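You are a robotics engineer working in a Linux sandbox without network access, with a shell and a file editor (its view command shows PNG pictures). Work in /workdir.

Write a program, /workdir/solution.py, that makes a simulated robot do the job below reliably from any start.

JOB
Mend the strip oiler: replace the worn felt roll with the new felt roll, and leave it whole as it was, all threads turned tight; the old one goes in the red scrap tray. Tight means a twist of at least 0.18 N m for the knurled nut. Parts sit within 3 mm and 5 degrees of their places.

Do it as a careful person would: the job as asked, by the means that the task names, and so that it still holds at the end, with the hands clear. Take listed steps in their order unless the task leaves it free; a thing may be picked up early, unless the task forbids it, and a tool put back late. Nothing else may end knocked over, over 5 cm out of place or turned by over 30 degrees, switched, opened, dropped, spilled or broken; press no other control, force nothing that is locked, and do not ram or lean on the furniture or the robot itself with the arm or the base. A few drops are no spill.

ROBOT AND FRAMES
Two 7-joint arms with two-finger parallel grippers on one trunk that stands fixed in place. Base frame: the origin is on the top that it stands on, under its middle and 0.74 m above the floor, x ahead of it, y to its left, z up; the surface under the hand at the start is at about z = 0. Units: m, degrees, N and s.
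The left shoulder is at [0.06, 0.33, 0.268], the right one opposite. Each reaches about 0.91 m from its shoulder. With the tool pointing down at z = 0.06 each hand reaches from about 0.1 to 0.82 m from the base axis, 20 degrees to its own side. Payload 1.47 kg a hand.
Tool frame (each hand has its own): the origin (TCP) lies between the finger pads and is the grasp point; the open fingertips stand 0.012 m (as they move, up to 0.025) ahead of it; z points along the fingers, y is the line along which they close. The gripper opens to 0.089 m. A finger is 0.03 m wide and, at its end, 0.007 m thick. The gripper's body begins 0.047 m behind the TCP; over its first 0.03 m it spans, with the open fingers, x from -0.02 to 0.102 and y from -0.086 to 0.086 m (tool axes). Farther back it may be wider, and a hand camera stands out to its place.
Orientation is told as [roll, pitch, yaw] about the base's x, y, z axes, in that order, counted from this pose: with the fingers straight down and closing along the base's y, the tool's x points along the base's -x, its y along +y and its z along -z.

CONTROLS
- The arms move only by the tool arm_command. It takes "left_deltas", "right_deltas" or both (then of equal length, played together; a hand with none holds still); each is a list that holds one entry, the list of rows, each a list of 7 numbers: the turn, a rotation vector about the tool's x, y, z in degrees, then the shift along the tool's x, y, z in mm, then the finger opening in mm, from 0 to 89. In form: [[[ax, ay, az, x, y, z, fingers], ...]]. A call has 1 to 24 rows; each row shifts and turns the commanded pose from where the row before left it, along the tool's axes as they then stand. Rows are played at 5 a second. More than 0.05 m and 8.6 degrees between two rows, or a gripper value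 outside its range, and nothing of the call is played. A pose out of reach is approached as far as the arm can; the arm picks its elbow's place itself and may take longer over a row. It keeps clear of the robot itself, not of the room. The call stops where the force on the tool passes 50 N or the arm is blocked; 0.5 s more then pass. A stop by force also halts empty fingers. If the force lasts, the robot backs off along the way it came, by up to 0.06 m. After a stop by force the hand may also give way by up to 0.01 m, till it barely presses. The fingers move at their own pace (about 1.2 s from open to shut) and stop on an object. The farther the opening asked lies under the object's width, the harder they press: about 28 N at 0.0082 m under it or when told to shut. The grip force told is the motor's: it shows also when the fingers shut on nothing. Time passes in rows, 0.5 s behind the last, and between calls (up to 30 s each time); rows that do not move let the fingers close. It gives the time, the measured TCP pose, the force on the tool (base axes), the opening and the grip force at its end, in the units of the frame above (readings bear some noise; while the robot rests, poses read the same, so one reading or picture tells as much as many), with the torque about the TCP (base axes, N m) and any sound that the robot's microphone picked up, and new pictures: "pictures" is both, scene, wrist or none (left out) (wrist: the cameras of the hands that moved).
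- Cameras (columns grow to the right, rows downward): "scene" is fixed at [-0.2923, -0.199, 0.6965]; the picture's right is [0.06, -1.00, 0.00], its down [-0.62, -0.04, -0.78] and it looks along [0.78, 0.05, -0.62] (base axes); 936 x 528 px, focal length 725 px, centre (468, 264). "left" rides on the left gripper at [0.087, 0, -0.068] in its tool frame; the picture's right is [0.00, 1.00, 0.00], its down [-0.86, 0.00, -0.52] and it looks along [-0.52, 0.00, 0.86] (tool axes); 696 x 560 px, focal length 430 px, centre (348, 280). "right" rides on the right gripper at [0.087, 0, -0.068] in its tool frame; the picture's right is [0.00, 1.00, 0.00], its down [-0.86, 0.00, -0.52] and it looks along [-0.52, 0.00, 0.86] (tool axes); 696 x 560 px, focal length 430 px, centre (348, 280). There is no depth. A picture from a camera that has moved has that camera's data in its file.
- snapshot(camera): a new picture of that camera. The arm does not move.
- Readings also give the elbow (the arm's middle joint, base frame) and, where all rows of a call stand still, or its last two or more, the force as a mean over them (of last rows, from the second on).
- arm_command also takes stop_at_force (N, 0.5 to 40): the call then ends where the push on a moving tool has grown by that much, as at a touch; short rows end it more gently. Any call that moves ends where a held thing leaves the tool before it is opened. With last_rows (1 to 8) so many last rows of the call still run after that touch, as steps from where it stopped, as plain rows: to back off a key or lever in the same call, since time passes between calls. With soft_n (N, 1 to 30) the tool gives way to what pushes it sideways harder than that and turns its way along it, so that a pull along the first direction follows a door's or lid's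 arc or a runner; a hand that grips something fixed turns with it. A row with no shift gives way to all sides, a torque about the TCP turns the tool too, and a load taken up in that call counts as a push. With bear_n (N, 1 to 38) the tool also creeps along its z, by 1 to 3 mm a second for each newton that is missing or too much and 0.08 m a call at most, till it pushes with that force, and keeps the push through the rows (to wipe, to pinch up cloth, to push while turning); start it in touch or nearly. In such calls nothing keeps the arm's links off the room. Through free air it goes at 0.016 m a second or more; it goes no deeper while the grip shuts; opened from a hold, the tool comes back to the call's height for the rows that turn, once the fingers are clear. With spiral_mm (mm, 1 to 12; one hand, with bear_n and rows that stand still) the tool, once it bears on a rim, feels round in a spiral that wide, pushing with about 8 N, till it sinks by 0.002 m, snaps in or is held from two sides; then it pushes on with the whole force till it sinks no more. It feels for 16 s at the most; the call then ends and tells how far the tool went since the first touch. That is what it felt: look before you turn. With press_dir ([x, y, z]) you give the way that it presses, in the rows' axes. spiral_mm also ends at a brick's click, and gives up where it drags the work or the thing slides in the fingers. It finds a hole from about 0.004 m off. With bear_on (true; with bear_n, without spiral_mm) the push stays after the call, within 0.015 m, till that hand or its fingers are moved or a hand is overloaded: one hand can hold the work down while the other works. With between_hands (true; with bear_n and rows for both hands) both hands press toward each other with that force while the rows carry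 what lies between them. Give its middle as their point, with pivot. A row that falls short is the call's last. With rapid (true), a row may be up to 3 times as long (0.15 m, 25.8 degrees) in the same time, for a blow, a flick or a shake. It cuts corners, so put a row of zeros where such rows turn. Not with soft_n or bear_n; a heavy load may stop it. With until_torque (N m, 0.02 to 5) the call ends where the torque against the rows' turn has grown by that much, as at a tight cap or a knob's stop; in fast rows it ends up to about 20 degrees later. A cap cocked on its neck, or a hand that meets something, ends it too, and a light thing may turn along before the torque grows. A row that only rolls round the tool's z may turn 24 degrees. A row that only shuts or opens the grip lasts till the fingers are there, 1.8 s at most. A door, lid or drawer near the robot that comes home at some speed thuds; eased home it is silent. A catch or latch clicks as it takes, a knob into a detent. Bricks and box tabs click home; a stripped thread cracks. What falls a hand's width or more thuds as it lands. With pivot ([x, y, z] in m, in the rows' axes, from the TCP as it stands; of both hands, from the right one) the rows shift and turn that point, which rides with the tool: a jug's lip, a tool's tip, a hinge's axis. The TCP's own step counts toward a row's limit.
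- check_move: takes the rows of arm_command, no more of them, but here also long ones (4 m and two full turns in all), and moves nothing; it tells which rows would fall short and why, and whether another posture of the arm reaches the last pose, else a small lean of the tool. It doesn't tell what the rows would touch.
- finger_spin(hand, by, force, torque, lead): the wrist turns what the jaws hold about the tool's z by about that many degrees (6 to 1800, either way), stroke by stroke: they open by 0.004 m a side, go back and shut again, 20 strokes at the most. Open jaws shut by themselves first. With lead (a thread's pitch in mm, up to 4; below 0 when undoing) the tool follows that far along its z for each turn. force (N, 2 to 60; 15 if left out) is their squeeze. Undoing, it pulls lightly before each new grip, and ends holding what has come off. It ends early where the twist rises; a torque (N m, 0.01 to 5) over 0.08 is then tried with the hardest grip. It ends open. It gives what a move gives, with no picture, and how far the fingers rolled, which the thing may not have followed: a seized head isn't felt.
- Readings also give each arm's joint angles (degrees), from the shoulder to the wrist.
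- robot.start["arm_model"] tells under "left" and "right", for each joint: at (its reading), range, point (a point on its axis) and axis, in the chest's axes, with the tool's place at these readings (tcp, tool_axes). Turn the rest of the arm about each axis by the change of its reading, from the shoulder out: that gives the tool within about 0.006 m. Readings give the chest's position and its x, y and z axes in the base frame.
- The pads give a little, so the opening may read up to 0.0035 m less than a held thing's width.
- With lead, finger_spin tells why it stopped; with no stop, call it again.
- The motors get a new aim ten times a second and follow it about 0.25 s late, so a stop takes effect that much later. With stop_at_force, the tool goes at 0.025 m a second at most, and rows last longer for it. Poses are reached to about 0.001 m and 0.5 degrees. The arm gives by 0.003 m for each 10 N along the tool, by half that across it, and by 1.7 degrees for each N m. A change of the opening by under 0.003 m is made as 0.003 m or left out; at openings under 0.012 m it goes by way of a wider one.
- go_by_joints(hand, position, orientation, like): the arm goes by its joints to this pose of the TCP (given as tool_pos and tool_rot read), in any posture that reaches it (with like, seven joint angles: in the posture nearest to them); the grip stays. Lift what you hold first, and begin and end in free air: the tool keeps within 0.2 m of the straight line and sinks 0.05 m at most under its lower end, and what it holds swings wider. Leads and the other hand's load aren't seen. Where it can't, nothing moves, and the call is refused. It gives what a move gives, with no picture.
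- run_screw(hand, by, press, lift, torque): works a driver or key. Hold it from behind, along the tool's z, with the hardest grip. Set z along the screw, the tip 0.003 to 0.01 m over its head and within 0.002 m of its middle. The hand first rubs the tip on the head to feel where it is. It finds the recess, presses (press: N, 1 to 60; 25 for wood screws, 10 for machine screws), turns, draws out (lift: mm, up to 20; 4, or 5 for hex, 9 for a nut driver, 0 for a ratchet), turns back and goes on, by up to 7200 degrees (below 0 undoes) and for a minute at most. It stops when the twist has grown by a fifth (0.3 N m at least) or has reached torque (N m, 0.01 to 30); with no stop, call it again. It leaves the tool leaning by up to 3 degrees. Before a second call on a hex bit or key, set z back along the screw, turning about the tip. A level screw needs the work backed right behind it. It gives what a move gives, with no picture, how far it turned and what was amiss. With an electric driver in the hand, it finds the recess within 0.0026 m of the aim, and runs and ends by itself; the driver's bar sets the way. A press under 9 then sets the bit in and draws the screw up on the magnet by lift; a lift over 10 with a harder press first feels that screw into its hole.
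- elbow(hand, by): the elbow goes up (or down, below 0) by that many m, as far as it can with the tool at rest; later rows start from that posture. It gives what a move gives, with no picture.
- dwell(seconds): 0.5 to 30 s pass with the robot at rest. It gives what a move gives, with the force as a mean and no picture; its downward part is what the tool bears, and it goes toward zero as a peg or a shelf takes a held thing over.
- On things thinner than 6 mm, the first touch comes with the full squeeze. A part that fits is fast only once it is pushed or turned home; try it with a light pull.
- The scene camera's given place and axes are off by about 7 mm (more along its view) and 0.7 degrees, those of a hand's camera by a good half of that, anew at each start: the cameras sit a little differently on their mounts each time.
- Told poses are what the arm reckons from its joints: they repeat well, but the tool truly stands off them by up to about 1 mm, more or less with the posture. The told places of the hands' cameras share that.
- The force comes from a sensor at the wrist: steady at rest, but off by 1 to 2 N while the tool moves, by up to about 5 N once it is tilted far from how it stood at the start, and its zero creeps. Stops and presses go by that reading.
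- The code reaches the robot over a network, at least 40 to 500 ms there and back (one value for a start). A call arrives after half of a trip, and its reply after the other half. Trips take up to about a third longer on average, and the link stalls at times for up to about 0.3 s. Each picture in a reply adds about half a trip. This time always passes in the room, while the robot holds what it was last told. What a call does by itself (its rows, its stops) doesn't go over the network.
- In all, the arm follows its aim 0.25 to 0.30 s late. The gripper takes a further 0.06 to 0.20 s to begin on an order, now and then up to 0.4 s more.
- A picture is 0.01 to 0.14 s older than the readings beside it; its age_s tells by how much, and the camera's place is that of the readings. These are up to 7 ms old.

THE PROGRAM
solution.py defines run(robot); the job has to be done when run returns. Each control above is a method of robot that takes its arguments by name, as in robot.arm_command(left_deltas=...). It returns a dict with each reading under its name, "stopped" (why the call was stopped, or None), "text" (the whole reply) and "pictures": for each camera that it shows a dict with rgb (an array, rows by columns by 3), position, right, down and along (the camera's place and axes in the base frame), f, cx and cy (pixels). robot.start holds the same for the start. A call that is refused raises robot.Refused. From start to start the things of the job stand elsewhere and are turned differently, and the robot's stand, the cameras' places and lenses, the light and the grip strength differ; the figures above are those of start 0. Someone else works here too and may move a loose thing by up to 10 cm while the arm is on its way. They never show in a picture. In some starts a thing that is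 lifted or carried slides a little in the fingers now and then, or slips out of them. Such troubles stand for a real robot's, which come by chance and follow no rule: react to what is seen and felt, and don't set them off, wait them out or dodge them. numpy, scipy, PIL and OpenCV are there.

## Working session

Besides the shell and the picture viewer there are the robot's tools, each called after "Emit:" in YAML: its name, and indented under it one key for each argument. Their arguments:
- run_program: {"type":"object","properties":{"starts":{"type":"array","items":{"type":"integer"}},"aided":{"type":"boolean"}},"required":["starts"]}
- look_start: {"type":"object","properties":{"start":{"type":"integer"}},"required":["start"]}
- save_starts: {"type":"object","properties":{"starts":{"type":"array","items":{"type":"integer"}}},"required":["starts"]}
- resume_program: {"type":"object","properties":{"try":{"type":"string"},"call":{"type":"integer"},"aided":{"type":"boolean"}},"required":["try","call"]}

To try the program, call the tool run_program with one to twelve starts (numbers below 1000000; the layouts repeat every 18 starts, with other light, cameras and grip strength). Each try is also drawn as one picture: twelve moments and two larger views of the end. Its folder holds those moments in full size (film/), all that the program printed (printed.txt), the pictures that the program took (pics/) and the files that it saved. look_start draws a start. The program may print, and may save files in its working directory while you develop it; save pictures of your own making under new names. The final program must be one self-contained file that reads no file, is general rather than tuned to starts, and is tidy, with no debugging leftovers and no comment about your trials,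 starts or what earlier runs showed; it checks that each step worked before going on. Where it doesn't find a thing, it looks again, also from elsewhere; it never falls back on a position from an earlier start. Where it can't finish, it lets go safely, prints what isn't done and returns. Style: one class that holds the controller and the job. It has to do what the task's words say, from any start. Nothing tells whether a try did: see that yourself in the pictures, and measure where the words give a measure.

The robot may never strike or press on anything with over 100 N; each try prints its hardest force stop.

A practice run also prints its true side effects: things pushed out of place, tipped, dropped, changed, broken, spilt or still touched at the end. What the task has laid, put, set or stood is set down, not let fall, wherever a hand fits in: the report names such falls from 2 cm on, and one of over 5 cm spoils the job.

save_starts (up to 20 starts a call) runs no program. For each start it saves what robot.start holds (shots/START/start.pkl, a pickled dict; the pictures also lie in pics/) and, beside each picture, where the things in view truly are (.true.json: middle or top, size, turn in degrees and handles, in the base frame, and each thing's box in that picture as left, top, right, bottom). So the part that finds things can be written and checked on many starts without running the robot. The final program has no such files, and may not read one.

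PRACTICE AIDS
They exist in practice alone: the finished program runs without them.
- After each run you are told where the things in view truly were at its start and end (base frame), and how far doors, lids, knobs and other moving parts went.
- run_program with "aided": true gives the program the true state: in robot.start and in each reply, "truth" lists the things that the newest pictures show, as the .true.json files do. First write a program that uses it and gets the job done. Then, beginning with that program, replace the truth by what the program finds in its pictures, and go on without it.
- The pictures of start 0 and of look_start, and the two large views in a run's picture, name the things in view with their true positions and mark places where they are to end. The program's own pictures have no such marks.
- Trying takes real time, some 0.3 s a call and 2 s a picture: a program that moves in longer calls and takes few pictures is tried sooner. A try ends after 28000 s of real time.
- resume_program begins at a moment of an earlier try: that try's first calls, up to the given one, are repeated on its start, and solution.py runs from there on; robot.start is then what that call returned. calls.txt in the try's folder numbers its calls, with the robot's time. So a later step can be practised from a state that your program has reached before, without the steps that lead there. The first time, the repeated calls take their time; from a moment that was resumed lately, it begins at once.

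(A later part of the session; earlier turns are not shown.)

```bash
cd /workdir/dev; cat src/p4_ctrl.py
```

```text
# ---------------------------------------------------------------------------------------------
# The controller and the job
# ---------------------------------------------------------------------------------------------

WIDE_OPEN = 89
HIGH = 0.41
HOVER = 0.045
WORK_AREA = ((0.0, 0.85), (-0.65, 0.6))
STATIONS = ((0.27, 0.2, 0), (0.42, 0.22, -90), (0.5, 0.1, -175))
SPARE_STATIONS = ((0.3, 0.3, 60), (0.52, 0.28, -40), (0.33, 0.08, -130))
TOUCH = 4.0             # N
PITCH = 1.25            # mm a turn, of the stud's thread
THREAD = 0.0077         # m, from the nut's first catch down to its seat
TIGHT = 0.18            # N m
SURELY_TIGHT = 1.15 * TIGHT
ROUND_NUT = grasps("nut", frame())[0].tool      # the tool's pose for turning the nut, in the nut's axes

Step = namedtuple("Step", "part purpose words")
STEPS = (Step("nut", "bench", "take off the nut"),
         Step("bridge", "bench", "take off the bridge"),
         Step("worn roll", "tray", "put the worn roll in the scrap tray"),
         Step("new roll", "seat", "fit the new roll"),
         Step("bridge", "seat", "put the bridge back"),
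         Step("nut", "seat", "screw the nut on tight"))


class OilerMender:
    """Sees, moves and does the job; steps that go wrong raise RuntimeError and are tried anew."""

    def __init__(self, robot):
        self.robot = robot
        self.now = dict(robot.start)
        self.opening = dict.fromkeys(HANDS, WIDE_OPEN)
        self.aim = {hand: self.tool(hand) for hand in HANDS}    # the commanded poses
        self.mount = dict.fromkeys(HANDS, np.eye(4))
        self.oiler_for = {}     # the oiler's pose as each calibrated hand reckons it
        self.where = {}         # poses of the things that are in no hand
        self.seated = set()     # parts that sit in the oiler
        self.hand = None        # the working hand
        self.held = None        # name of the part in that hand
        self.in_tool = None     # its pose in the tool's frame
        self.nut_twist = 0.0    # the twist that the nut has borne since it was put back
        self.doubted = None     # a part's pose that the last look before taking it did not bear out
        self.spoilt_spots = []  # solids where a part could not be set down on the bench
        self.failed_grasps = []
        self.wide_views = []

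    # ---- readings and plain moves -----------------------------------------------------------

    def call(self, control, **arguments):
        try:
            reply = getattr(self.robot, control)(**arguments)
        except self.robot.Refused as refusal:
            raise RuntimeError(f"the robot refused a move ({refusal})") from refusal
        self.now.update(reply)
        return reply

    def tool(self, hand):
        roll, pitch, yaw = self.now[f"{hand}_tool_rot"]
        return frame(self.now[f"{hand}_tool_pos"], yaw, pitch, roll) @ DOWN

    def width(self, hand):
        return self.now[f"{hand}_grip_width"] / MM

    def turn_now(self, hand):
        """The wrist's turn, on the same side of the last joint's gap as the joint itself."""
        turn = wrist_turn(hand, self.tool(hand))
        by_joint = 180 + OUTWARD[hand] * self.now[f"{hand}_joint angles"][6]
        return turn + 360 * round((by_joint - turn) / 360)

    def rows(self, hand, poses):
        steps = [inverse(last) @ pose for last, pose in zip([self.aim[hand], *poses], poses)]
        return [[*np.degrees(Rotation.from_matrix(step[:3, :3]).as_rotvec()).tolist(),
                 *(step[:3, 3] / MM).tolist(), float(self.opening[hand])] for step in steps]

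    def play(self, hand, poses, **options):
        """Take the tool through the poses; gives why it was stopped, or None."""
        for first in range(0, len(poses), 24):
            some = poses[first:first + 24]
            reply = self.call("arm_command", **{f"{hand}_deltas": [self.rows(hand, some)]}, **options)
            # Rows count from the commanded pose, which the readings show only with some scatter.
            tool, aim = self.tool(hand), some[-1]
            astray = reply["stopped"] or distance(tool, aim) > 0.002 or turn_between(tool, aim) > 1.2
            self.aim[hand] = tool if astray else part_way(aim, tool, 0.35)
            self.check_hold()
            if reply["stopped"]:
                return reply["stopped"]
        return None

    def use(self, control, hand, **arguments):
        """Call a control that moves the arm in a way of its own."""
        reply = self.call(control, hand=hand, **arguments)
        self.aim[hand] = self.tool(hand)
        return reply

    def give_up_hold(self):
        """Count the held part as a loose thing, last known where it is now; gives its name."""
        name, self.held = self.held, None
        self.where[name] = self.tool(self.hand) @ self.in_tool
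        return name

    def check_hold(self):
        if self.held and self.width(self.hand) < grip_of(self.held, self.in_tool).width - 6:
            raise RuntimeError(f"the {self.give_up_hold()} slipped out of the fingers")

    def follow(self, hand, poses, **options):
        """Like play, but the last pose has to be reached."""
        stopped = self.play(hand, poses, **options)
        if distance(self.tool(hand), poses[-1]) > 0.006 or turn_between(self.tool(hand), poses[-1]) > 3:
            raise RuntimeError(f"the {hand} hand fell short ({stopped or 'out of reach'})")

    def slide(self, hand, goal, stride=0.03, **options):
        self.follow(hand, line(self.tool(hand), goal, stride), **options)

    def settle(self, goal):
        """Take out what is left of the working hand's way to goal."""
        for _ in range(3):
            tool = self.tool(self.hand)
            if distance(tool, goal) < 0.0007 and turn_between(tool, goal) < 0.5:
                break
            self.slide(self.hand, goal)

    def feel_toward(self, goal, stride=0.002):
        """Move gently toward goal; tells whether a touch ended the move."""
        return bool(self.play(self.hand, line(self.tool(self.hand), goal, stride), stop_at_force=TOUCH))

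    def fingers(self, hand, opening):
        self.opening[hand] = opening
        self.call("arm_command", **{f"{hand}_deltas": [[[0, 0, 0, 0, 0, 0, float(opening)]]]})

    # ---- keeping clear ----------------------------------------------------------------------

    def things(self, but=()):
        return [solid for name, pose in self.where.items() if name not in but
                for solid in placed(SHAPES[name], pose)]

    def room_round(self, name, pose):
        """The gap between the part at this pose and the other things."""
        return float(gap_to(self.things(but=[name]), apply(pose, surface_of(name))).min())

    def load(self, hand):
        return placed(SHAPES[self.held], self.in_tool) if self.held and hand == self.hand else []

    def shoulder_solids(self, hand):
        """The second joint's housing, which lies across the shoulder and turns with the first joint."""
        yaw = -OUTWARD[hand] * self.now[f"{hand}_joint angles"][0]
        return placed([block("robot", (-45, 45), (-125, 125), (-50, 110))], frame(SHOULDERS[hand], yaw))

    def arm_solids(self, hand):
        tool, cube = self.tool(hand), block("robot", (-55, 55), (-55, 55), (-55, 55))
        wrist, elbow = arm_posture(hand, tool)[0], self.now[f"{hand}_elbow"]
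        links = [*np.linspace(wrist, elbow, 5), *np.linspace(elbow, SHOULDERS[hand], 4)[1:]]
        return placed(hand_shape(self.width(hand)), tool) + [cube._replace(pose=frame(at)) for at in links]

    def clearance(self, hand, poses, opening, solids, load=(), enough=0.03):
        """The least gap to the solids that the hand, its forearm and a load in the tool keep."""
        points, room = hand_points(round(opening))
        if load:
            carried = skin(load, 0.008)[0]
            points, room = np.vstack([points, carried]), np.concatenate([room, np.zeros(len(carried))])
        points = np.vstack([apply(pose, points) for pose in poses])
        room = np.tile(room, len(poses))
        forearm = np.vstack([forearm_points(hand, pose) for pose in poses])
        # With the tool far from upright, the forearm's place is less sure.
        girth = np.repeat([0.055 if angle(pose[:3, 2], -UP) < 40 else 0.09 for pose in poses],
                          len(forearm) // len(poses))
        return min(3 * float(points[:, 2].min()) - 0.004,
                   least_gap(solids + TRUNK + self.shoulder_solids(OTHER[hand]), points, room, enough),
                   least_gap(solids + TRUNK[:3], forearm, girth, enough))

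    def route(self, hand, goal, other_arm=True):
        """A clear way to goal with little climbing, as legs: up or down, across, and up or down."""
        start, things = self.tool(hand), self.things()
        obstacles = things + (self.arm_solids(OTHER[hand]) if other_arm else [])

        def gap(poses, solids):
            return self.clearance(hand, poses, self.width(hand), solids, self.load(hand))

        needs = (min(0.015, gap([start], obstacles) - 0.003), 0.015, min(0.015, gap([goal], things) - 0.003))
        least_ease = min(0.0, reach_ease(hand, start) - 0.1, reach_ease(hand, goal) - 0.1)
        floor = max(start[2, 3], goal[2, 3], 0.1)
        bench_known = self.seated or self.oiler_for
        heights = {floor, 0.13, 0.16, 0.19, 0.23, 0.28, 0.34, HIGH} if bench_known else {HIGH}
        for height in sorted(heights, key=lambda z: (z < floor, abs(z - floor))):
            over_start, over_goal = (shifted(pose, (height - pose[2, 3]) * UP) for pose in (start, goal))
            for bow in (0, 1):
                legs = [line(start, over_start, 0.03) if abs(height - start[2, 3]) > 0.002 else [],
                        sweep(hand, over_start, self.turn_now(hand), over_goal, bow, 0.03),
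                        line(over_goal, goal, 0.03) if abs(height - goal[2, 3]) > 0.002 else []]
                if all(reach_ease(hand, pose) > least_ease for leg in legs for pose in leg) and all(
                        gap(leg, obstacles) >= need for leg, need in zip(legs, needs) if leg):
                    return [leg for leg in legs if leg]
        return None

    def in_reach(self, hand, poses):
        """Ask the robot whether the arm can follow these poses."""
        some = poses[::-max(1, int(np.ceil(len(poses) / 24)))][::-1]
        reply = self.call("check_move", **{f"{hand}_deltas": [self.rows(hand, some)]})
        return "fall short" not in reply["text"]

    def travel(self, hand, goal, onward=()):
        """Go to goal if a clear way leads there and the arm can go on from it; tells whether it did."""
        def usable_route():
            legs = self.route(hand, goal)
            return legs if legs and self.in_reach(hand, [*sum(legs, []), *onward]) else None

        legs = usable_route()
        if not legs and self.route(hand, goal, other_arm=False) and self.stand_aside(OTHER[hand], far=True):
            legs = usable_route()
        return self.go_along(hand, legs)

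    def go_along(self, hand, legs):
        """Follow a route, if there is one, and keep the elbow up on the way; tells whether there was."""
        for leg in legs or ():
            stretch = 12 if all(angle(pose[:3, 2], -UP) < 12 for pose in leg) else 5
            for first in range(0, len(leg), stretch):
                self.follow(hand, leg[first:first + stretch])
                if self.now[f"{hand}_elbow"][2] < arm_posture(hand, self.tool(hand))[1][2] - 0.025:
                    self.use("elbow", hand, by=0.3)
                    self.check_hold()
        return bool(legs)

    def stand_aside(self, hand, far=False):
        """Raise an idle hand and draw it back to its own side; tells whether it moved."""
        bearing = OUTWARD[hand] * (75 if far else 25)
        at = SHOULDERS[hand] * [1, 1, 0] + apply(frame(yaw=bearing), [0.4 if far else 0.36, 0, HIGH])
        now = self.tool(hand)[:3, 3]
        far_already = now[2] > HIGH - 0.02 and OUTWARD[hand] * bearing_of(hand, now) > 70
        if far_already or np.linalg.norm(now - at) < 0.02:
            return False
        turn = float(np.clip(self.turn_now(hand), 60, 300))
        return self.go_along(hand, self.route(hand, hanging(at, bearing + turn)))

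    def work_with(self, hand):
        """Make this the working hand, once the other one is out of its way."""
        self.stand_aside(OTHER[hand])
        if self.tool(OTHER[hand])[2, 3] < 0.25:
            raise RuntimeError(f"the {OTHER[hand]} hand finds no way to stand aside")
        self.hand = hand
        if hand not in self.oiler_for:
            self.calibrate()
        self.reckon_from(self.oiler_for[hand])

    def seat_of(self, name):
        return self.where["oiler"] @ SEATS[name]

    def at_seat(self, name, pose):
        """Whether a part at this pose sits in its seat or rests right over it."""
        x, y, z = (inverse(self.seat_of(name)) @ pose)[:3, 3]
        return np.hypot(x, y) < 0.006 and -0.003 < z < 0.026

    def reckon_from(self, oiler):
        self.where.update({name: oiler @ SEATS[name] for name in self.seated}, oiler=oiler)

    # ---- looking ----------------------------------------------------------------------------

    def look(self, hand):
        picture = self.call("snapshot", camera=hand)["pictures"][hand]
        self.check_hold()
        near = placed(self.load(hand) + hand_shape(self.width(hand))[6:], self.tool(hand))
        return make_view(hand, picture, self.mount[hand], near + self.arm_solids(OTHER[hand]) + TRUNK)

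    def look_past_fingers(self, hand):
        if self.opening[hand] != WIDE_OPEN and not self.load(hand):
            self.fingers(hand, WIDE_OPEN)
        return self.look(hand)

    def look_around(self, target, turns, span, stagger=0.0):
        """Views of target from about span away at about these turns of the working wrist."""
        hand, views, solids = self.hand, [], self.things()
        for turn in sorted(turns, reverse=self.turn_now(hand) > np.mean(turns)):
            stagger = -stagger
            for farther, aside in product((0, 0.04, 0.08, 0.13, 0.2), (0, 20, -20, 40, -40)):
                tool = hanging((0, 0, 0), bearing_of(hand, target) + turn + aside)
                sighted = CAMERA_AT + (span + farther) * CAMERA_ALONG + [0, stagger, 0]
                tool = shifted(tool, target - apply(tool, sighted))
                if (ease_of(hand, tool) > 0.15 and self.clearance(hand, [tool], WIDE_OPEN, solids) > 0.025
                        and self.travel(hand, tool)):
                    views.append(self.look_past_fingers(hand))
                    break
        return views

    def close_views(self, target, turns):
        """Views of target from several sides; if the working hand gets too few, the other takes over."""
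        views = self.look_around(target, turns, 0.26)
        if len(views) < 2 and not self.held and ease_at(OTHER[self.hand], target + 0.15 * UP) > 0.15:
            self.work_with(OTHER[self.hand])
            views += self.look_around(target, turns, 0.26)
        return views

    def survey(self, stations):
        """Wide views of the bench from high up; stations are (x, y, yaw) as for the left hand."""
        views = []
        for hand in HANDS:
            self.stand_aside(OTHER[hand])
            for x, y, yaw in stations:
                if self.travel(hand, hanging((x, OUTWARD[hand] * y, HIGH), OUTWARD[hand] * yaw)):
                    views.append(self.look_past_fingers(hand))
        return views

    def search(self, name, views, area=WORK_AREA, least=0.45):
        """The pose on the bench at which the thing fits the views best, or None."""
        shape, others = SHAPES[name], self.things(but=[name])
        masks = [uncovered(view, others) for view in views]
        cell = float(np.clip(max(solid.half.max() for solid in shape) / 15, 0.003, 0.01))
        best, best_merit = None, 0.0
        for lie in LIES[name] if views else ():
            for score, pose in likely_poses(shape, lie, views, masks, area, cell, 4):
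                result = fit(shape, pose, views, others, reaches=(30, 14, 7))
                merit = score * result.support * result.count / (result.count + 60)
                if result.support > least and merit > best_merit:
                    best, best_merit = result.pose, merit
        return best

    def discover(self, name, least):
        """Find a thing in the wide views, taking more of them if need be."""
        pose = self.search(name, self.wide_views, least=least)
        if pose is None and len(self.wide_views) <= 2 * len(STATIONS):
            self.wide_views += self.survey(SPARE_STATIONS)
            if self.hand:
                self.work_with(self.hand)
            pose = self.search(name, self.wide_views, least=least)
        return pose

    def calibrate(self):
        """Fit the working hand's camera mount and the oiler's exact pose to views from all sides."""
        hand, oiler, first = self.hand, self.where["oiler"], not self.oiler_for
        shape = OILER + [solid for name in sorted(self.seated - {"worn roll"})
                         for solid in placed(SHAPES[name], SEATS[name])]
        others = self.things(but=["oiler", *self.seated])
        views = [view for view in self.wide_views if view.hand == hand and first]
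        for turns in ((50, 135, 225, 310), (90, 180, 270)):
            views += self.look_around(apply(oiler, [0, 0, 0.08]), turns, 0.22, stagger=0.035)
            # The oiler is nearly the same from both ends, so the first hand tries both ways round.
            fits = [fit(shape, oiler @ frame(yaw=yaw), views, others, STANDING if first else SHIFTING,
                        (30, 16, 8, 4, 3), with_mount=True) for yaw in ((0, 180) if first else (0,)) if views]
            result, mount = max(fits, key=lambda pair: pair[0].support, default=(NO_FIT, None))
            if result.support > 0.65 and result.count > 300:
                self.oiler_for[hand] = result.pose
                self.remount(hand, mount)
                return
        raise RuntimeError(f"the {hand} hand's camera cannot make out the oiler")

    def remount(self, hand, mount):
        self.mount[hand] = mount
        self.wide_views = [view._replace(pose=view.told @ mount) if view.hand == hand else view
                           for view in self.wide_views]

    def find_things(self, attempt):
        self.wide_views = self.survey(STATIONS + SPARE_STATIONS if attempt else STATIONS)
        self.where, self.seated, self.oiler_for = {}, set(), {}
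        leaflet = self.discover("leaflet", 0.25)
        if leaflet is not None:
            self.where["leaflet"] = leaflet
        oiler = self.discover("whole oiler", 0.3)
        if oiler is None:
            raise RuntimeError("the oiler is not to be seen")
        self.seated = {"nut", "bridge", "worn roll"}
        self.reckon_from(oiler)
        self.work_with(self.hands_for(apply(oiler, [0, 0, 0.08]))[0])
        far_views = [view for view in self.wide_views if view.hand != self.hand]
        if far_views:
            _, mount = fit(SHAPES["whole oiler"], self.where["oiler"], far_views, [], FIXED, (16, 8, 4, 3),
                           with_mount=True)
            self.remount(OTHER[self.hand], mount)
        if leaflet is not None:
            result = fit(LEAFLET, leaflet, self.wide_views, self.things(but=["leaflet"]), reaches=(14, 7, 5))
            self.where["leaflet"] = leaflet if result.pose is None else result.pose
        for name in ("tray", "rest", "new roll"):
            pose = self.discover(name, 0.45)
            if pose is not None:
                self.where[name] = pose
            elif name != "rest":
                raise RuntimeError(f"the {name} is not to be seen")
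        return True

    @staticmethod
    def hands_for(point):
        """Both hands, the one that reaches the point better first."""
        return sorted(HANDS, key=lambda hand: np.linalg.norm(point - SHOULDERS[hand])
                      - min(0.6, ease_at(hand, point)))

    def doubt_of(self, name, pose):
        """How unlikely a pose is: 0 where the thing lies on something, more if afloat or sunk into it."""
        if name in SEATS and self.at_seat(name, pose):
            return 0.0 if tilt_of(name, pose) < (4 if name == "nut" else 30) else 0.15
        gap = min(self.room_round(name, pose), pose[2, 3] - on_bench(name, pose)[2, 3])
        sunk = gap_to(placed(OILER, self.where["oiler"]), pose[:3, 3]) < -0.004
        return 1.0 if sunk else 0.15 * (abs(gap) > 0.0025)

    def lies_like(self, name, pose):
        """The part in each of its usual lies, as near to this pose as may be, on whatever is under it."""
        column = pose[:3, 3] * [1, 1, 0] + np.arange(13)[:, None] * MM * UP
        ground = column[np.flatnonzero(gap_to(self.things(but=[name]), column) < 0.1 * MM).max(initial=0)]
        solids = placed(SHAPES[name], pose)
        return [min((frame(ground, yaw) @ lie.pose for yaw in range(0, 360, 15)),
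                    key=lambda laid: gap_to(solids, apply(laid, surface_of(name))).mean())
                for lie in LIES[name]]

    def fits_from(self, name, guesses, views):
        """(merit, pose) for the poses near the guesses that the views bear out."""
        shape, others, found = SHAPES[name], self.things(but=[name]), []
        for guess, freedom in product(guesses, (STANDING, FREE)):
            for variant in look_alikes(name, guess):
                result = fit(shape, variant, views, others, freedom)
                if result.support > 0.6 and result.count > 15:
                    doubt = 0.1 * (freedom is FREE) + self.doubt_of(name, result.pose)
                    found.append(((result.support - doubt) * result.count / (result.count + 10), result.pose))
        return found

    def recognise(self, name, views, area):
        """A loose thing's pose: as it was, on the bench, over its seat or tumbled anyhow; or None."""
        def best_with(guesses):
            found.extend(self.fits_from(name, guesses, views))
            return max(found, key=lambda pair: pair[0])

        if not views:
            return None
        found = [(0.0, None)]
        likely = [pose for pose in (self.where[name], self.search(name, views, area)) if pose is not None]
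        if name not in SEATS:
            return best_with(likely)[1]
        likely += [shifted(self.seat_of(name), rise * UP) for rise in (0, 0.008, 0.016, 0.024)]
        merit, pose = best_with(likely)
        if merit < 0.68:
            tumbled = tumbled_poses(SHAPES[name], views, self.things(but=[name]), area, 6)
            pose = best_with(tumbled)[1]
            pose = best_with(self.lies_like(name, tumbled[0] if pose is None else pose))[1]
        return pose

    def keep_up_with(self, names, views):
        """Note where the views show that these things have been pushed a little."""
        for name in names:
            pose = self.where[name]
            result = fit(SHAPES[name], pose, views, self.things(but=[name]), reaches=(30, 14, 7, 3))
            if result.support > 0.65 and result.count > 100 and distance(result.pose, pose) > 0.002:
                self.where[name] = result.pose

    def locate(self, name):
        """Look closely for a loose thing where it was last known to be, then everywhere."""
        last, surveys = self.where[name], [STATIONS, SPARE_STATIONS]
        for turns in [(90, 180, 270), *[(50, 135, 225, 310)] * 4]:
            at = self.where[name][:3, 3] * [1, 1, 0] + 0.02 * UP
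            on_oiler = gap_to(placed(OILER, self.where["oiler"]), at) < 0.02
            views = self.close_views(at + 0.04 * on_oiler * UP, turns)
            if views:
                self.keep_up_with(sorted(set(self.where) - {name, "oiler", "leaflet", *self.seated}), views)
            pose = self.recognise(name, views, [(mid - 0.18, mid + 0.18) for mid in at[:2]])
            if pose is not None:
                self.where[name] = same_way_round(name, pose, last)
                if np.linalg.norm(pose[:2, 3] - at[:2]) < 0.03:
                    return
            elif surveys:
                pose = self.recognise(name, self.survey(surveys.pop(0)), WORK_AREA)
                if pose is not None:
                    self.where[name] = pose
                self.work_with(self.hand if self.held else self.hands_for(self.where[name][:3, 3])[0])
            else:
                break
        raise RuntimeError(f"the {name} is not to be seen")

    def is_there(self, name, within):
        """Whether a new picture shows the thing where it is taken to be."""
        pose = self.where[name]
        result = fit(SHAPES[name], pose, [self.look(self.hand)], self.things(but=[name]), reaches=(14, 7, 5))
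        return result.support > 0.4 and distance(result.pose, pose) < within
```

```bash
cd /workdir/dev; cat src/p1_geometry.py; cat src/p3_motion.py
```

```text
"""Mend the strip oiler: change its felt roll and close it up again.

Every thing of the job is modelled as a few blocks and rods. The same models serve to find the
things in the hand cameras' pictures and to keep the hands clear of them.
"""
from collections import namedtuple
from functools import lru_cache
from itertools import product

import cv2
import numpy as np
from scipy.optimize import least_squares
from scipy.spatial.transform import Rotation

MM = 1e-3
UP = np.array([0.0, 0.0, 1.0])


# ---------------------------------------------------------------------------------------------
# Poses (4 x 4 matrices; metres and degrees)
# ---------------------------------------------------------------------------------------------

def frame(at=(0, 0, 0), yaw=0.0, pitch=0.0, roll=0.0):
    pose = np.eye(4)
    pose[:3, :3] = Rotation.from_euler("xyz", [roll, pitch, yaw], degrees=True).as_matrix()
    pose[:3, 3] = at
    return pose


def nudge(shift, rotvec):
    pose = np.eye(4)
    pose[:3, :3] = cv2.Rodrigues(np.array(rotvec, float))[0]
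    pose[:3, 3] = shift
    return pose


def turned(pose, axis, degrees):
    """The pose turned about an axis (in base axes) through its own origin."""
    result = pose.copy()
    result[:3, :3] = cv2.Rodrigues(np.radians(degrees) * unit(np.array(axis, float)))[0] @ pose[:3, :3]
    return result


def inverse(pose):
    back = np.eye(4)
    back[:3, :3] = pose[:3, :3].T
    back[:3, 3] = -pose[:3, :3].T @ pose[:3, 3]
    return back


def apply(pose, points):
    return np.asarray(points) @ pose[:3, :3].T + pose[:3, 3]


def shifted(pose, by):
    moved = pose.copy()
    moved[:3, 3] += by
    return moved


def unit(vectors):
    return vectors / np.maximum(np.linalg.norm(vectors, axis=-1, keepdims=True), 1e-12)


def angle(a, b):
    return float(np.degrees(np.arccos(np.clip(np.dot(unit(a), unit(b)), -1, 1))))


def distance(a, b):
    return float(np.linalg.norm(a[:3, 3] - b[:3, 3]))


def turn_between(a, b):
    return float(np.degrees(Rotation.from_matrix(a[:3, :3].T @ b[:3, :3]).magnitude()))


def yaw_of(pose):
    return float(np.degrees(np.arctan2(pose[1, 0], pose[0, 0])))


DOWN = np.diag([-1.0, 1.0, -1.0, 1.0])


def hanging(at, yaw):
    """Tool pose with the fingers straight down and the camera looking toward yaw."""
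    return frame(at, yaw) @ DOWN


# ---------------------------------------------------------------------------------------------
# Shapes (given in mm)
# ---------------------------------------------------------------------------------------------

Solid = namedtuple("Solid", "paint round pose half")


def block(paint, x, y, z):
    low, high = np.sort(np.array([x, y, z], float), axis=1).T * MM
    return Solid(paint, False, frame((low + high) / 2), (high - low) / 2)


def rod(paint, radius, span, at=(0, 0), lying=False):
    """A cylinder along z through (x, y) = at, or lying along x through (y, z) = at."""
    middle = sum(span) / 2
    centre = (middle, *at) if lying else (*at, middle)
    half = np.array([radius, radius, abs(span[1] - span[0]) / 2]) * MM
    return Solid(paint, True, frame(np.array(centre) * MM, pitch=90 if lying else 0), half)


def placed(shape, pose):
    return [solid._replace(pose=pose @ solid.pose) for solid in shape]


def roll_shape(felt):
    return [rod(felt, 18, (-27, 27), lying=True), rod(felt, 15.7, (-30, 30), lying=True),
            *[rod("warm", 11.8, (30 * a, 31.8 * a), lying=True) for a in (-1, 1)],
            rod("steel", 4.8, (-42, 42), lying=True)]


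# The oiler's own axes: x along the bridge toward the stud, z up from the bench.
OILER = [block("green", (-90, 90), (-50, 50), (0, 12)),
         block("white", (-40, 40), (-46, -30), (12, 12.4)),
         rod("trim", 18, (-29.5, 29.5), (0, 33), lying=True),
         rod("steel", 4, (90, 108), (-50, 0)),
         rod("steel", 4, (90, 114), (50, 0)),
         *[rod("steel", 6, (12, 18), (78 * a, 38 * b)) for a in (-1, 1) for b in (-1, 1)],
         *[block("green", (33 * a, 60 * a), (-22, 22), (12, 64)) for a in (-1, 1)],
         *[block("green", (43.5 * a, 60 * a), (-22, 22), (64, 90)) for a in (-1, 1)],
         *[block("green", (33 * a, 43.5 * a), (5.3 * b, 22 * b), (64, 90))
           for a in (-1, 1) for b in (-1, 1)]]
BRIDGE = [block("warm", (-62, 62), (-20, 20), (-5, 5)), rod("warm", 14, (5, 43))]
STUD_HOLE = np.array([0.05, 0, 0])      # in the bridge's axes (m); the hole for the pin lies opposite
NUT = [rod("warm", 12.8, (-3, 8)), rod("warm", 8, (-8, -3))]
TRAY = [block("red", (-75, 75), (-55, 55), (0, 4)),
        *[block("red", (70 * a, 75 * a), (-55, 55), (0, 30)) for a in (-1, 1)],
        *[block("red", (-75, 75), (50 * a, 55 * a), (0, 30)) for a in (-1, 1)]]
REST = [block("brown", (-55, 55), (-30, 30), (0, 6)),
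        *[block("brown", (32 * a, 44 * a), (-16, 16), (6, 34)) for a in (-1, 1)]]
LEAFLET = [*placed([block("paper", (-210, 210), (0, 3), (0, 305))], frame((0, -0.0965, 0), roll=-30)),
           block("paper", (-210, 210), (-94, 96), (0, 3)),
           *placed([block("trim", (-125, 125), (3, 90), (60, 200))], frame((0, -0.0965, 0), roll=-30))]
TRUNK = [rod("robot", 58, (0, 120)), rod("robot", 28, (120, 900), (-20, 0)),
         block("robot", (-120, 50), (-35, 35), (50, 120)),
         *[rod("robot", 65, (0, 330), (60, 330 * a)) for a in (-1, 1)]]

SEATS = {"bridge": frame((0, 0, 0.095)), "nut": frame((0.05, 0, 0.108)),
         "new roll": frame((0, 0, 0.069)), "worn roll": frame((0, 0, 0.069))}
SHAPES = {"oiler": OILER, "bridge": BRIDGE, "nut": NUT, "tray": TRAY, "rest": REST,
          "leaflet": LEAFLET, "new roll": roll_shape("white"), "worn roll": roll_shape("dark"),
          "whole oiler": OILER + placed(BRIDGE, SEATS["bridge"]) + placed(NUT, SEATS["nut"])}


def gap_to(solids, points):
    """Signed distance from each point to the nearest of the solids."""
    gap = np.full(points.shape[:-1], np.inf)
    for solid in solids:
        local = np.abs(apply(inverse(solid.pose), points))
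        if solid.round:
            local = np.stack([np.hypot(local[..., 0], local[..., 1]), local[..., 2]], -1)
        beyond = local - (solid.half[1:] if solid.round else solid.half)
        gap = np.minimum(gap, np.linalg.norm(np.maximum(beyond, 0), axis=-1)
                         + np.minimum(beyond.max(-1), 0))
    return gap


def ray_entry(solid, eye, points):
    """How far along each ray from eye (0) to a point (1) it enters the solid; inf for a miss."""
    back = inverse(solid.pose)
    start = apply(back, eye)
    way = apply(back, points) - start
    way = np.where(np.abs(way) < 1e-12, 1e-12, way)
    a, b = (-solid.half - start) / way, (solid.half - start) / way
    near, far = np.minimum(a, b).max(1), np.maximum(a, b).min(1)
    if solid.round:
        square = (way[:, :2] ** 2).sum(1)
        middle = -(way[:, :2] @ start[:2]) / square
        spread = middle ** 2 - (start[:2] @ start[:2] - solid.half[0] ** 2) / square
        near = np.where(spread > 0, np.maximum(near, middle - np.sqrt(np.abs(spread))), np.inf)
        far = np.minimum(far, middle + np.sqrt(np.abs(spread)))
    return np.where((near < far) & (far > 0), near, np.inf)


def outline(solid, eye, spacing):
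    """Points on the solid's outline as seen from eye, and the outline's direction at each."""
    x, y, z = local = apply(inverse(solid.pose), eye)
    half = solid.half
    points, ways = [np.zeros((0, 3))], [np.zeros((0, 3))]

    def add_line(through, axis):
        count = int(2 * half[axis] / spacing)
        way = np.eye(3)[axis]
        places = (np.arange(count) - (count - 1) / 2) * spacing
        points.append(through + places[:, None] * way)
        ways.append(np.tile(way, (count, 1)))

    if solid.round:
        radius = half[0]
        bearings = np.linspace(0, 2 * np.pi, max(12, int(2 * np.pi * radius / spacing)), endpoint=False)
        ring = np.stack([np.cos(bearings), np.sin(bearings), 0 * bearings], 1)
        for end in (-1, 1):
            rim = ring[(ring @ local > radius) != (end * z > half[2])]
            points.append(rim * radius + end * half[2] * UP)
            ways.append(np.cross(UP, rim))
        if np.hypot(x, y) > radius:
            for side in (-1, 1):
                bearing = np.arctan2(y, x) + side * np.arccos(radius / np.hypot(x, y))
                add_line(radius * np.array([np.cos(bearing), np.sin(bearing), 0]), 2)
    else:
        for axis, sign_a, sign_b in product(range(3), (-1, 1), (-1, 1)):
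            a, b = (axis + 1) % 3, (axis + 2) % 3
            if (sign_a * local[a] > half[a]) != (sign_b * local[b] > half[b]):
                corner = np.zeros(3)
                corner[[a, b]] = sign_a * half[a], sign_b * half[b]
                add_line(corner, axis)
    return apply(solid.pose, np.vstack(points)), np.vstack(ways) @ solid.pose[:3, :3].T


def skin(solids, spacing):
    """Points spread over the solids' surfaces, with their outward normals."""
    points, normals = [], []
    for solid in solids:
        ticks = [np.linspace(-1, 1, max(2, int(np.ceil(2 * half / spacing)) + 1)) for half in solid.half]
        cube = np.array(list(product(*ticks)))
        cube = cube[np.abs(cube).max(1) > 0.999]
        normal = np.where(np.abs(cube) > 0.999, cube, 0)
        if solid.round:
            cube[:, :2] = unit(cube[:, :2]) * np.abs(cube[:, :2]).max(1, keepdims=True)
            normal[:, :2] = cube[:, :2] * np.any(normal[:, :2], axis=1, keepdims=True)
        points.append(apply(solid.pose, cube * solid.half))
        normals.append(unit(normal) @ solid.pose[:3, :3].T)
    return np.vstack(points), np.vstack(normals)


# ---------------------------------------------------------------------------------------------
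# The robot's own shape and reach
# ---------------------------------------------------------------------------------------------

HANDS = ("right", "left")
OTHER = {"left": "right", "right": "left"}
OUTWARD = {"left": 1, "right": -1}
SHOULDERS = {"left": np.array([0.06, 0.33, 0.268]), "right": np.array([0.06, -0.33, 0.268])}
UPPER_ARM, FOREARM, WRIST_BACK, WRIST_ASIDE, NECK_ASIDE = 0.298, 0.351, 0.247, 0.076, 0.075
CAMERA_AT, CAMERA_ALONG = np.array([0.087, 0, -0.068]), np.array([-0.5175, 0, 0.8557])


def fingertip(opening):
    """How far the fingertips stand ahead of the TCP at this opening (both in mm)."""
    return float(np.sqrt(55 ** 2 - (opening / 2 - 9) ** 2)) - 30


def hand_shape(opening):
    """The fingers, gripper body and camera in the tool's frame at this opening (mm)."""
    tip, pad = fingertip(opening), opening / 2
    shape = [block("robot", (-22, 22), (-52, 52), (-47, -80)),
             block("robot", (-32, 32), (-50, 50), (-80, -150)),
             block("robot", (-56, -30), (-20, 20), (-80, -126)),
             block("robot", (30, 116), (-17, 17), (-72, -104)),
             block("robot", (76, 104), (-17, 17), (-54, -72)),
             rod("robot", 42, (-150, -290))]
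    knuckle = 72 + (opening - 46) / 3
    for side in (-1, 1):
        def span(inner, outer):
            return side * inner, side * outer
        shape += [block("robot", (-16, 16), span(pad, pad + 7.5), (tip, tip - 40)),
                  block("robot", (-8, 8), span(pad, pad + 15), (tip - 11, tip - 40)),
                  block("robot", (-16, 16), span(pad + 1, pad + 21), (tip - 40, tip - 62)),
                  block("robot", (-8, 8), span(pad + 1, pad + 37), (tip - 54, tip - 70)),
                  block("robot", (-8, 8), span(50, knuckle), (tip - 66, tip - 90))]
    return shape


def arm_posture(hand, tool):
    """Wrist and elbow places with the elbow up, and the wrist's distance from the shoulder."""
    shoulder, along = SHOULDERS[hand], tool[:3, 2]
    wrist = tool[:3, 3] - WRIST_BACK * along
    outward = (wrist - shoulder) * [1, 1, 0]
    wrist = wrist - WRIST_ASIDE * unit(outward - (outward @ along) * along)
    span = float(np.linalg.norm(wrist - shoulder))
    toward = (wrist - shoulder) / span
    ahead = (span ** 2 + UPPER_ARM ** 2 - FOREARM ** 2) / (2 * span)
    rise = np.sqrt(max(UPPER_ARM ** 2 - ahead ** 2, 0))
    aloft = unit(np.cross(toward, np.cross(UP, outward)))
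    return wrist, shoulder + ahead * toward + rise * aloft, span


def bearing_of(hand, point):
    x, y, _ = point - SHOULDERS[hand]
    return float(np.degrees(np.arctan2(y, x)))


def heading_and_lean(tool):
    """Split a tool's orientation into its yaw and its lean (a rotation vector after the yaw)."""
    z, w = Rotation.from_matrix((tool @ DOWN)[:3, :3]).as_quat()[2:]
    yaw = float(np.degrees(2 * np.arctan2(z, w)))
    return yaw, Rotation.from_matrix((frame(yaw=-yaw) @ tool @ DOWN)[:3, :3]).as_rotvec()


def wrist_turn(hand, tool):
    """The tool's yaw counted from the arm's bearing; the last joint ends near 0 and 360."""
    return (heading_and_lean(tool)[0] - bearing_of(hand, tool[:3, 3])) % 360


def reach_ease(hand, tool):
    """1 where the arm reaches this pose with room to spare, 0 at its limits, below 0 beyond."""
    wrist, elbow, span = arm_posture(hand, tool)
    # The hand has to stay bent down from the forearm's line, or the wrist turns over.
    under_forearm = np.cross(np.cross(UP, wrist - SHOULDERS[hand]), wrist - elbow)
    bend = 90 - angle(tool[:3, 2], under_forearm)
    return min(1.0, (span - 0.15) / 0.06, (0.625 - span) / 0.10, (bend - 15) / 18)


def ease_of(hand, tool):
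    """Like reach_ease, with the last joint's range counted too."""
    turn = wrist_turn(hand, tool)
    return min(reach_ease(hand, tool), (min(turn, 360 - turn) - 12) / 40)


def ease_at(hand, point):
    """The ease at this point, with the fingers straight down and the last joint in mid range."""
    return ease_of(hand, hanging(point, bearing_of(hand, point) + 180))


# ---------------------------------------------------------------------------------------------
# Paths
# ---------------------------------------------------------------------------------------------

ROW_TURN = 7.0


def part_way(start, goal, share):
    spin = Rotation.from_matrix(start[:3, :3].T @ goal[:3, :3]).as_rotvec()
    return shifted(start @ nudge((0, 0, 0), share * spin), share * (goal[:3, 3] - start[:3, 3]))


def line(start, goal, stride):
    """Poses from start (left out) straight to goal, turning the short way round."""
    count = int(np.ceil(max(1, distance(start, goal) / stride, turn_between(start, goal) / ROW_TURN)))
    return [part_way(start, goal, share) for share in np.arange(1, count + 1) / count]


def sweep(hand, start, start_turn, goal, bow, stride):
    """Poses from start (left out) to goal that keep the last joint off its ends.

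    With bow 0 the way is straight; with bow 1 it goes round the shoulder.
    """
    shoulder, ends = SHOULDERS[hand] * [1, 1, 0], []
    for pose, turn in ((start, start_turn), (goal, wrist_turn(hand, goal))):
        at, bearing = pose[:3, 3], bearing_of(hand, pose[:3, 3])
        ends.append(np.array([*at, np.hypot(*(at - shoulder)[:2]), bearing, bearing + turn,
                              *heading_and_lean(pose)[1]]))
    change = np.abs(ends[1] - ends[0])
    length = np.linalg.norm([change[2], change[3], max(ends[0][3], ends[1][3]) * np.radians(change[4])])
    count = int(max(1, np.ceil(length / stride),
                    np.ceil(np.hypot(change[5], np.degrees(np.linalg.norm(change[6:]))) / ROW_TURN)))
    poses = []
    for share in np.arange(1, count + 1) / count:
        x, y, z, radius, bearing, yaw, *lean = ends[0] + share * (ends[1] - ends[0])
        round_about = shoulder + apply(frame(yaw=bearing), [radius, 0, z])
        at = (1 - bow) * np.array([x, y, z]) + bow * round_about
        poses.append(frame(at, yaw) @ nudge((0, 0, 0), lean) @ DOWN)
    return poses


def forearm_points(hand, tool):
    """Points along the middle of the forearm and of the neck that holds the wrist from its outer side."""
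    wrist, elbow, _ = arm_posture(hand, tool)
    middle = np.linspace(wrist, elbow, 7)
    outward = OUTWARD[hand] * unit(np.cross(wrist - elbow, tool[:3, 2]))
    return np.vstack([middle, middle[:3] + NECK_ASIDE * outward])


@lru_cache(maxsize=None)
def hand_points(opening):
    """Points on the hand, and the room that each needs for the hand between them to stay clear."""
    points, room = [], []
    for solid in hand_shape(opening):
        spacing = float(np.clip(1.2 * solid.half.min(), 0.0045, 0.022))
        points.append(skin([solid], spacing)[0])
        room.append(np.full(len(points[-1]), max(0.5 * (spacing - 0.01), 0)))
    return np.vstack(points), np.concatenate(room)


def least_gap(solids, points, room, enough):
    """The least gap (up to enough) between the solids and points that need the given room."""
    least = enough
    for solid in solids:
        reach = np.abs(solid.pose[:3, :3]) @ solid.half + enough + room.max()
        near = np.all(np.abs(points - solid.pose[:3, 3]) < reach, axis=1)
        if near.any():
            least = min(least, float((gap_to([solid], points[near]) - room[near]).min()))
    return least
```

```bash
cd /workdir/dev; cat e11.py; cat cyc.py; cat devlib.py; cat ed.py; ls /workdir; ls /workdir/tries 2>/dev/null | tail
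```

```text
def run(robot):
    m = Dev(robot)
    m.persist(2, m.find_things); m.persist(16, m.move, 'nut', 'bench')
    for k, yaw in enumerate((-9, 7, -4, 10)):
        log('!! CYCLE', k, yaw)
        def once(attempt):
            if attempt: return m.move('bridge', 'seat', attempt)
            m.take('bridge', m.approach('bridge', 'seat'))
            place = m.carry('seat') @ frame(STUD_HOLE, yaw) @ frame(-STUD_HOLE)
            goal = place @ inverse(m.in_tool)
            m.settle(shifted(goal, HOVER * UP)); m.feel_toward(goal, 0.0022)
            for rows, o in [(20, dict(soft_n=2)), (3, dict(spiral_mm=4))] * 3 + [(20, dict(soft_n=2))]: m.press_down(rows, **o)
            m.look(m.hand); t = m.raw['oiler bridge']; log('!! COCKED', t['centre'][2], t['tilt'], round(tilt_of('bridge', m.tool(m.hand) @ m.in_tool)))
            if k % 2: m.give_up_hold()
            return False
        if not m.persist(12, once): print('FAILED', k); break
    m.persist(4, m.clear_away)
import glob,re,ast,sys
for f in sorted(glob.glob(f'/workdir/runs/{sys.argv[1]}*/log.txt')):
    print('==',f); on=False; o=''
    for l in open(f):
        if 'CYCLE' in l: print(o); o=l.strip()[9:]+': '
        elif l.startswith('!!'): o+=' <'+l.strip()[3:38]+'> '
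        elif 'LOCATED' in l: o+='loc'+l.split('tilt')[1].rstrip()+' '
        elif l.startswith('>> lower seat'): on=True
        elif l.startswith('>> lift'): on='lift'
        elif l.startswith('>> see') or l.startswith('>> move'): on=False
        elif 'HEIGHT' in l and on: on=False; o+='='+l.split()[-1]+' '
        elif on:
            m=re.search(r'n(\d+) (\{.*?\}) (\[[^\]]*\]) (\[[^\]]*\])',l)
            if m:
                k='S' if 'spiral' in m[2] else 'p' if 'soft' in m[2] else 'd' if '4.0' in m[2] else 'L'
                st='!' if 'stopped' in l and k=='L' else ''
                p=ast.literal_eval(m[3]); r=ast.literal_eval(m[4]); o+=f'{k}{st}{p[2]*1e3-130:.0f}/{(r[0]**2+r[1]**2)**.5:.0f} '
    print(o)


# ======== development harness (not part of the final program) ========
import pickle, traceback, time
def true_poses(things):
    P = {}
    t = {x['name']: x for x in things}
    for k, n in (('tray', 'red scrap tray'), ('rest', 'roll rest'), ('leaflet', 'leaflet')):
        if n in t: P[k] = frame((*t[n]['centre'][:2], 0), t[n]['yaw'])
    for k, n in (('new roll', 'new felt roll'), ('worn roll', 'worn felt roll'), ('nut', 'knurled nut')):
        if n in t: P[k] = frame(t[n]['centre'], t[n]['yaw'])
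    if 'oiler bridge' in t: P['bridge'] = frame(np.array(t['oiler bridge']['centre']) - [0, 0, .019], t['oiler bridge']['yaw'])
    return P

LOG = open('log.txt', 'w')
def log(*a): print(*a, file=LOG, flush=True)

class Dev(OilerMender):
    def __init__(s, robot):
        s.truth = {}; s.raw = {}; s.nview = 0; s.ncall = 0
        super().__init__(robot)
        s.note_truth(robot.start)
    def note_truth(s, r):
        for t in r.get('truth') or []:
            o = s.raw.get(t['name'])
            if o and 'centre' in t and t['name'] != {'nut': 'knurled nut', 'bridge': 'oiler bridge', 'new roll': 'new felt roll', 'worn roll': 'worn felt roll'}.get(s.held) and np.linalg.norm(np.array(t['centre']) - o['centre']) > .003:
                log('      TRUTH', t['name'], t['centre'], t['yaw'], t['tilt'])
            s.raw[t['name']] = t
        s.truth.update(true_poses(r.get('truth') or []))
    def call(s, control, **a):
        r = super().call(control, **a); s.note_truth(r); s.ncall += 1
        h = a.get('hand') or a.get('camera') or ('left' if 'left_deltas' in a else 'right')
        n = s.now; rows = a.get(h + '_deltas')
        opt = {k: v for k, v in a.items() if not k.endswith('deltas') and k not in ('hand', 'camera')}
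        extra = {k: v for k, v in r.items() if not k.startswith(('left', 'right', 'chest')) and k not in ('text', 'pictures', 'truth', 'time_s', 'stopped')}
        if control == 'check_move':
            if 'fall short' in r['text']: log('   check', r['text'][:200])
        elif control != 'snapshot':
            log(f"   .{s.ncall} t{n['time_s']} {control[:6]} {h[0]} n{len(rows[0]) if rows else ''} {opt or ''}", n[h + '_tool_pos'], n[h + '_tool_rot'], 'F', n[h + '_ft_force'], 'M', n[h + '_moment'], 'w', n[h + '_grip_width'], n[h + '_finger_force'], 'q', [round(q) for q in n[h + '_joint angles']], str(r.get('stopped') or '')[:130], extra or '')
        return r
    def look(s, hand):
        v = super().look(hand); s.nview += 1
        pickle.dump(dict(hand=hand, picture=s.now['pictures'][hand], mount=s.mount[hand], robot=[tuple(x) for x in v.robot], tool=s.tool(hand), width=s.width(hand), truth=dict(s.raw), where=dict(s.where), held=s.held, in_tool=s.in_tool, call=s.ncall), open(f'view{s.nview:03d}.pkl', 'wb'))
        log(f'   .{s.ncall} view {s.nview}')
        if s.held:
            t = s.raw.get({'nut': 'knurled nut', 'bridge': 'oiler bridge', 'new roll': 'new felt roll', 'worn roll': 'worn felt roll'}[s.held])
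            if t:
                c = apply(s.tool(hand) @ s.in_tool, [0, 0, .019 if s.held == 'bridge' else 0])
                log('      HELD', s.held, 'true-model in tool', (s.tool(hand)[:3, :3].T @ (np.array(t['centre']) - c) * 1e3).round(1), 'tilt', t['tilt'], 'model tilt', round(angle((s.tool(hand) @ s.in_tool)[:3, 2], UP), 1))
        return v

_fit = fit
def fit(shape, pose, views, others, *a, **k):
    r = _fit(shape, pose, views, others, *a, **k)
    f = r[0] if k.get('with_mount') else r
    name = next((n for n, x in SHAPES.items() if x is shape), 'assembly')
    if f.pose is not None:
        log(f'      fit {name} v{len(views)} sup {f.support:.2f} n{f.count} at', (f.pose[:3, 3] * 1e3).round(1), f'yaw {yaw_of(f.pose):.1f} moved', ((f.pose[:3, 3] - pose[:3, 3]) * 1e3).round(1), np.degrees(Rotation.from_matrix(f.pose[:3, :3] @ pose[:3, :3].T).as_rotvec()).round(1))
    else:
        log(f'      fit {name} none')
    return r
def _wrap(name):
    f = getattr(OilerMender, name)
    def g(s, *a, **k):
        log('>>', name, *[x for x in a if isinstance(x, (str, int, float))])
        before = s.in_tool; t0 = time.process_time()
        try: r = f(s, *a, **k)
        except RuntimeError as e:
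            if not hasattr(e, 'seen'): log('!!', e); e.seen = 1
            raise
        if name == 'see_in_hand' and s.in_tool is not before: log('   SLID', s.held, ((s.in_tool - before)[:3, 3] * 1e3).round(1), round(turn_between(before, s.in_tool), 1))
        if name == 'twist_borne': log('   TWIST', round(r, 2))
        if name == 'lower': log('   HEIGHT', s.held, a[1], r, round((s.tool(s.hand) - a[0] @ inverse(s.in_tool))[2, 3] * 1e3, 1))
        if name in ('is_there', 'is_done') and not r: log('   NOT', name, a[0])
        if name == 'taking_poses': log('   PLAN', a[0], [(round(m, 2), round(g.cost, 2)) for m, g in r[:2]], round(time.process_time() - t0, 1), 's')
        if name == 'locate':
            t = s.raw.get(NAMES.get(a[0])); p = s.where[a[0]]
            if t: log('   LOCATED', a[0], 'err', ((apply(p, [0, 0, .019 * (a[0] == 'bridge')]) - t['centre']) * 1e3).round(1), 'tilt', round(tilt_of(a[0], p)), t['tilt'])
        return r
    setattr(Dev, name, g)
NAMES = {'nut': 'knurled nut', 'bridge': 'oiler bridge', 'new roll': 'new felt roll', 'worn roll': 'worn felt roll', 'tray': 'red scrap tray'}
for _n in ('move', 'take', 'put', 'locate', 'calibrate', 'unscrew', 'screw_on', 'survey', 'see_in_hand', 'lift', 'twist_borne', 'lower', 'is_there', 'is_done', 'taking_poses', 'press_down', 'clear_away', 'find_things'):
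    _wrap(_n)
def sub(f, a, b):
    f='/workdir/dev/src/'+f
    s=open(f).read(); assert s.count(a)==1,(f,a,s.count(a)); open(f,'w').write(s.replace(a,b))
def between(f, a, b, new):
    f='/workdir/dev/src/'+f
    s=open(f).read(); assert s.count(a)==1,(f,a,s.count(a)); i=s.index(a); j=s.index(b,i+1) if b else len(s); open(f,'w').write(s[:i]+new+s[j:])
__pycache__
dev
pics
runs
shots
solution.py
start0
view
```

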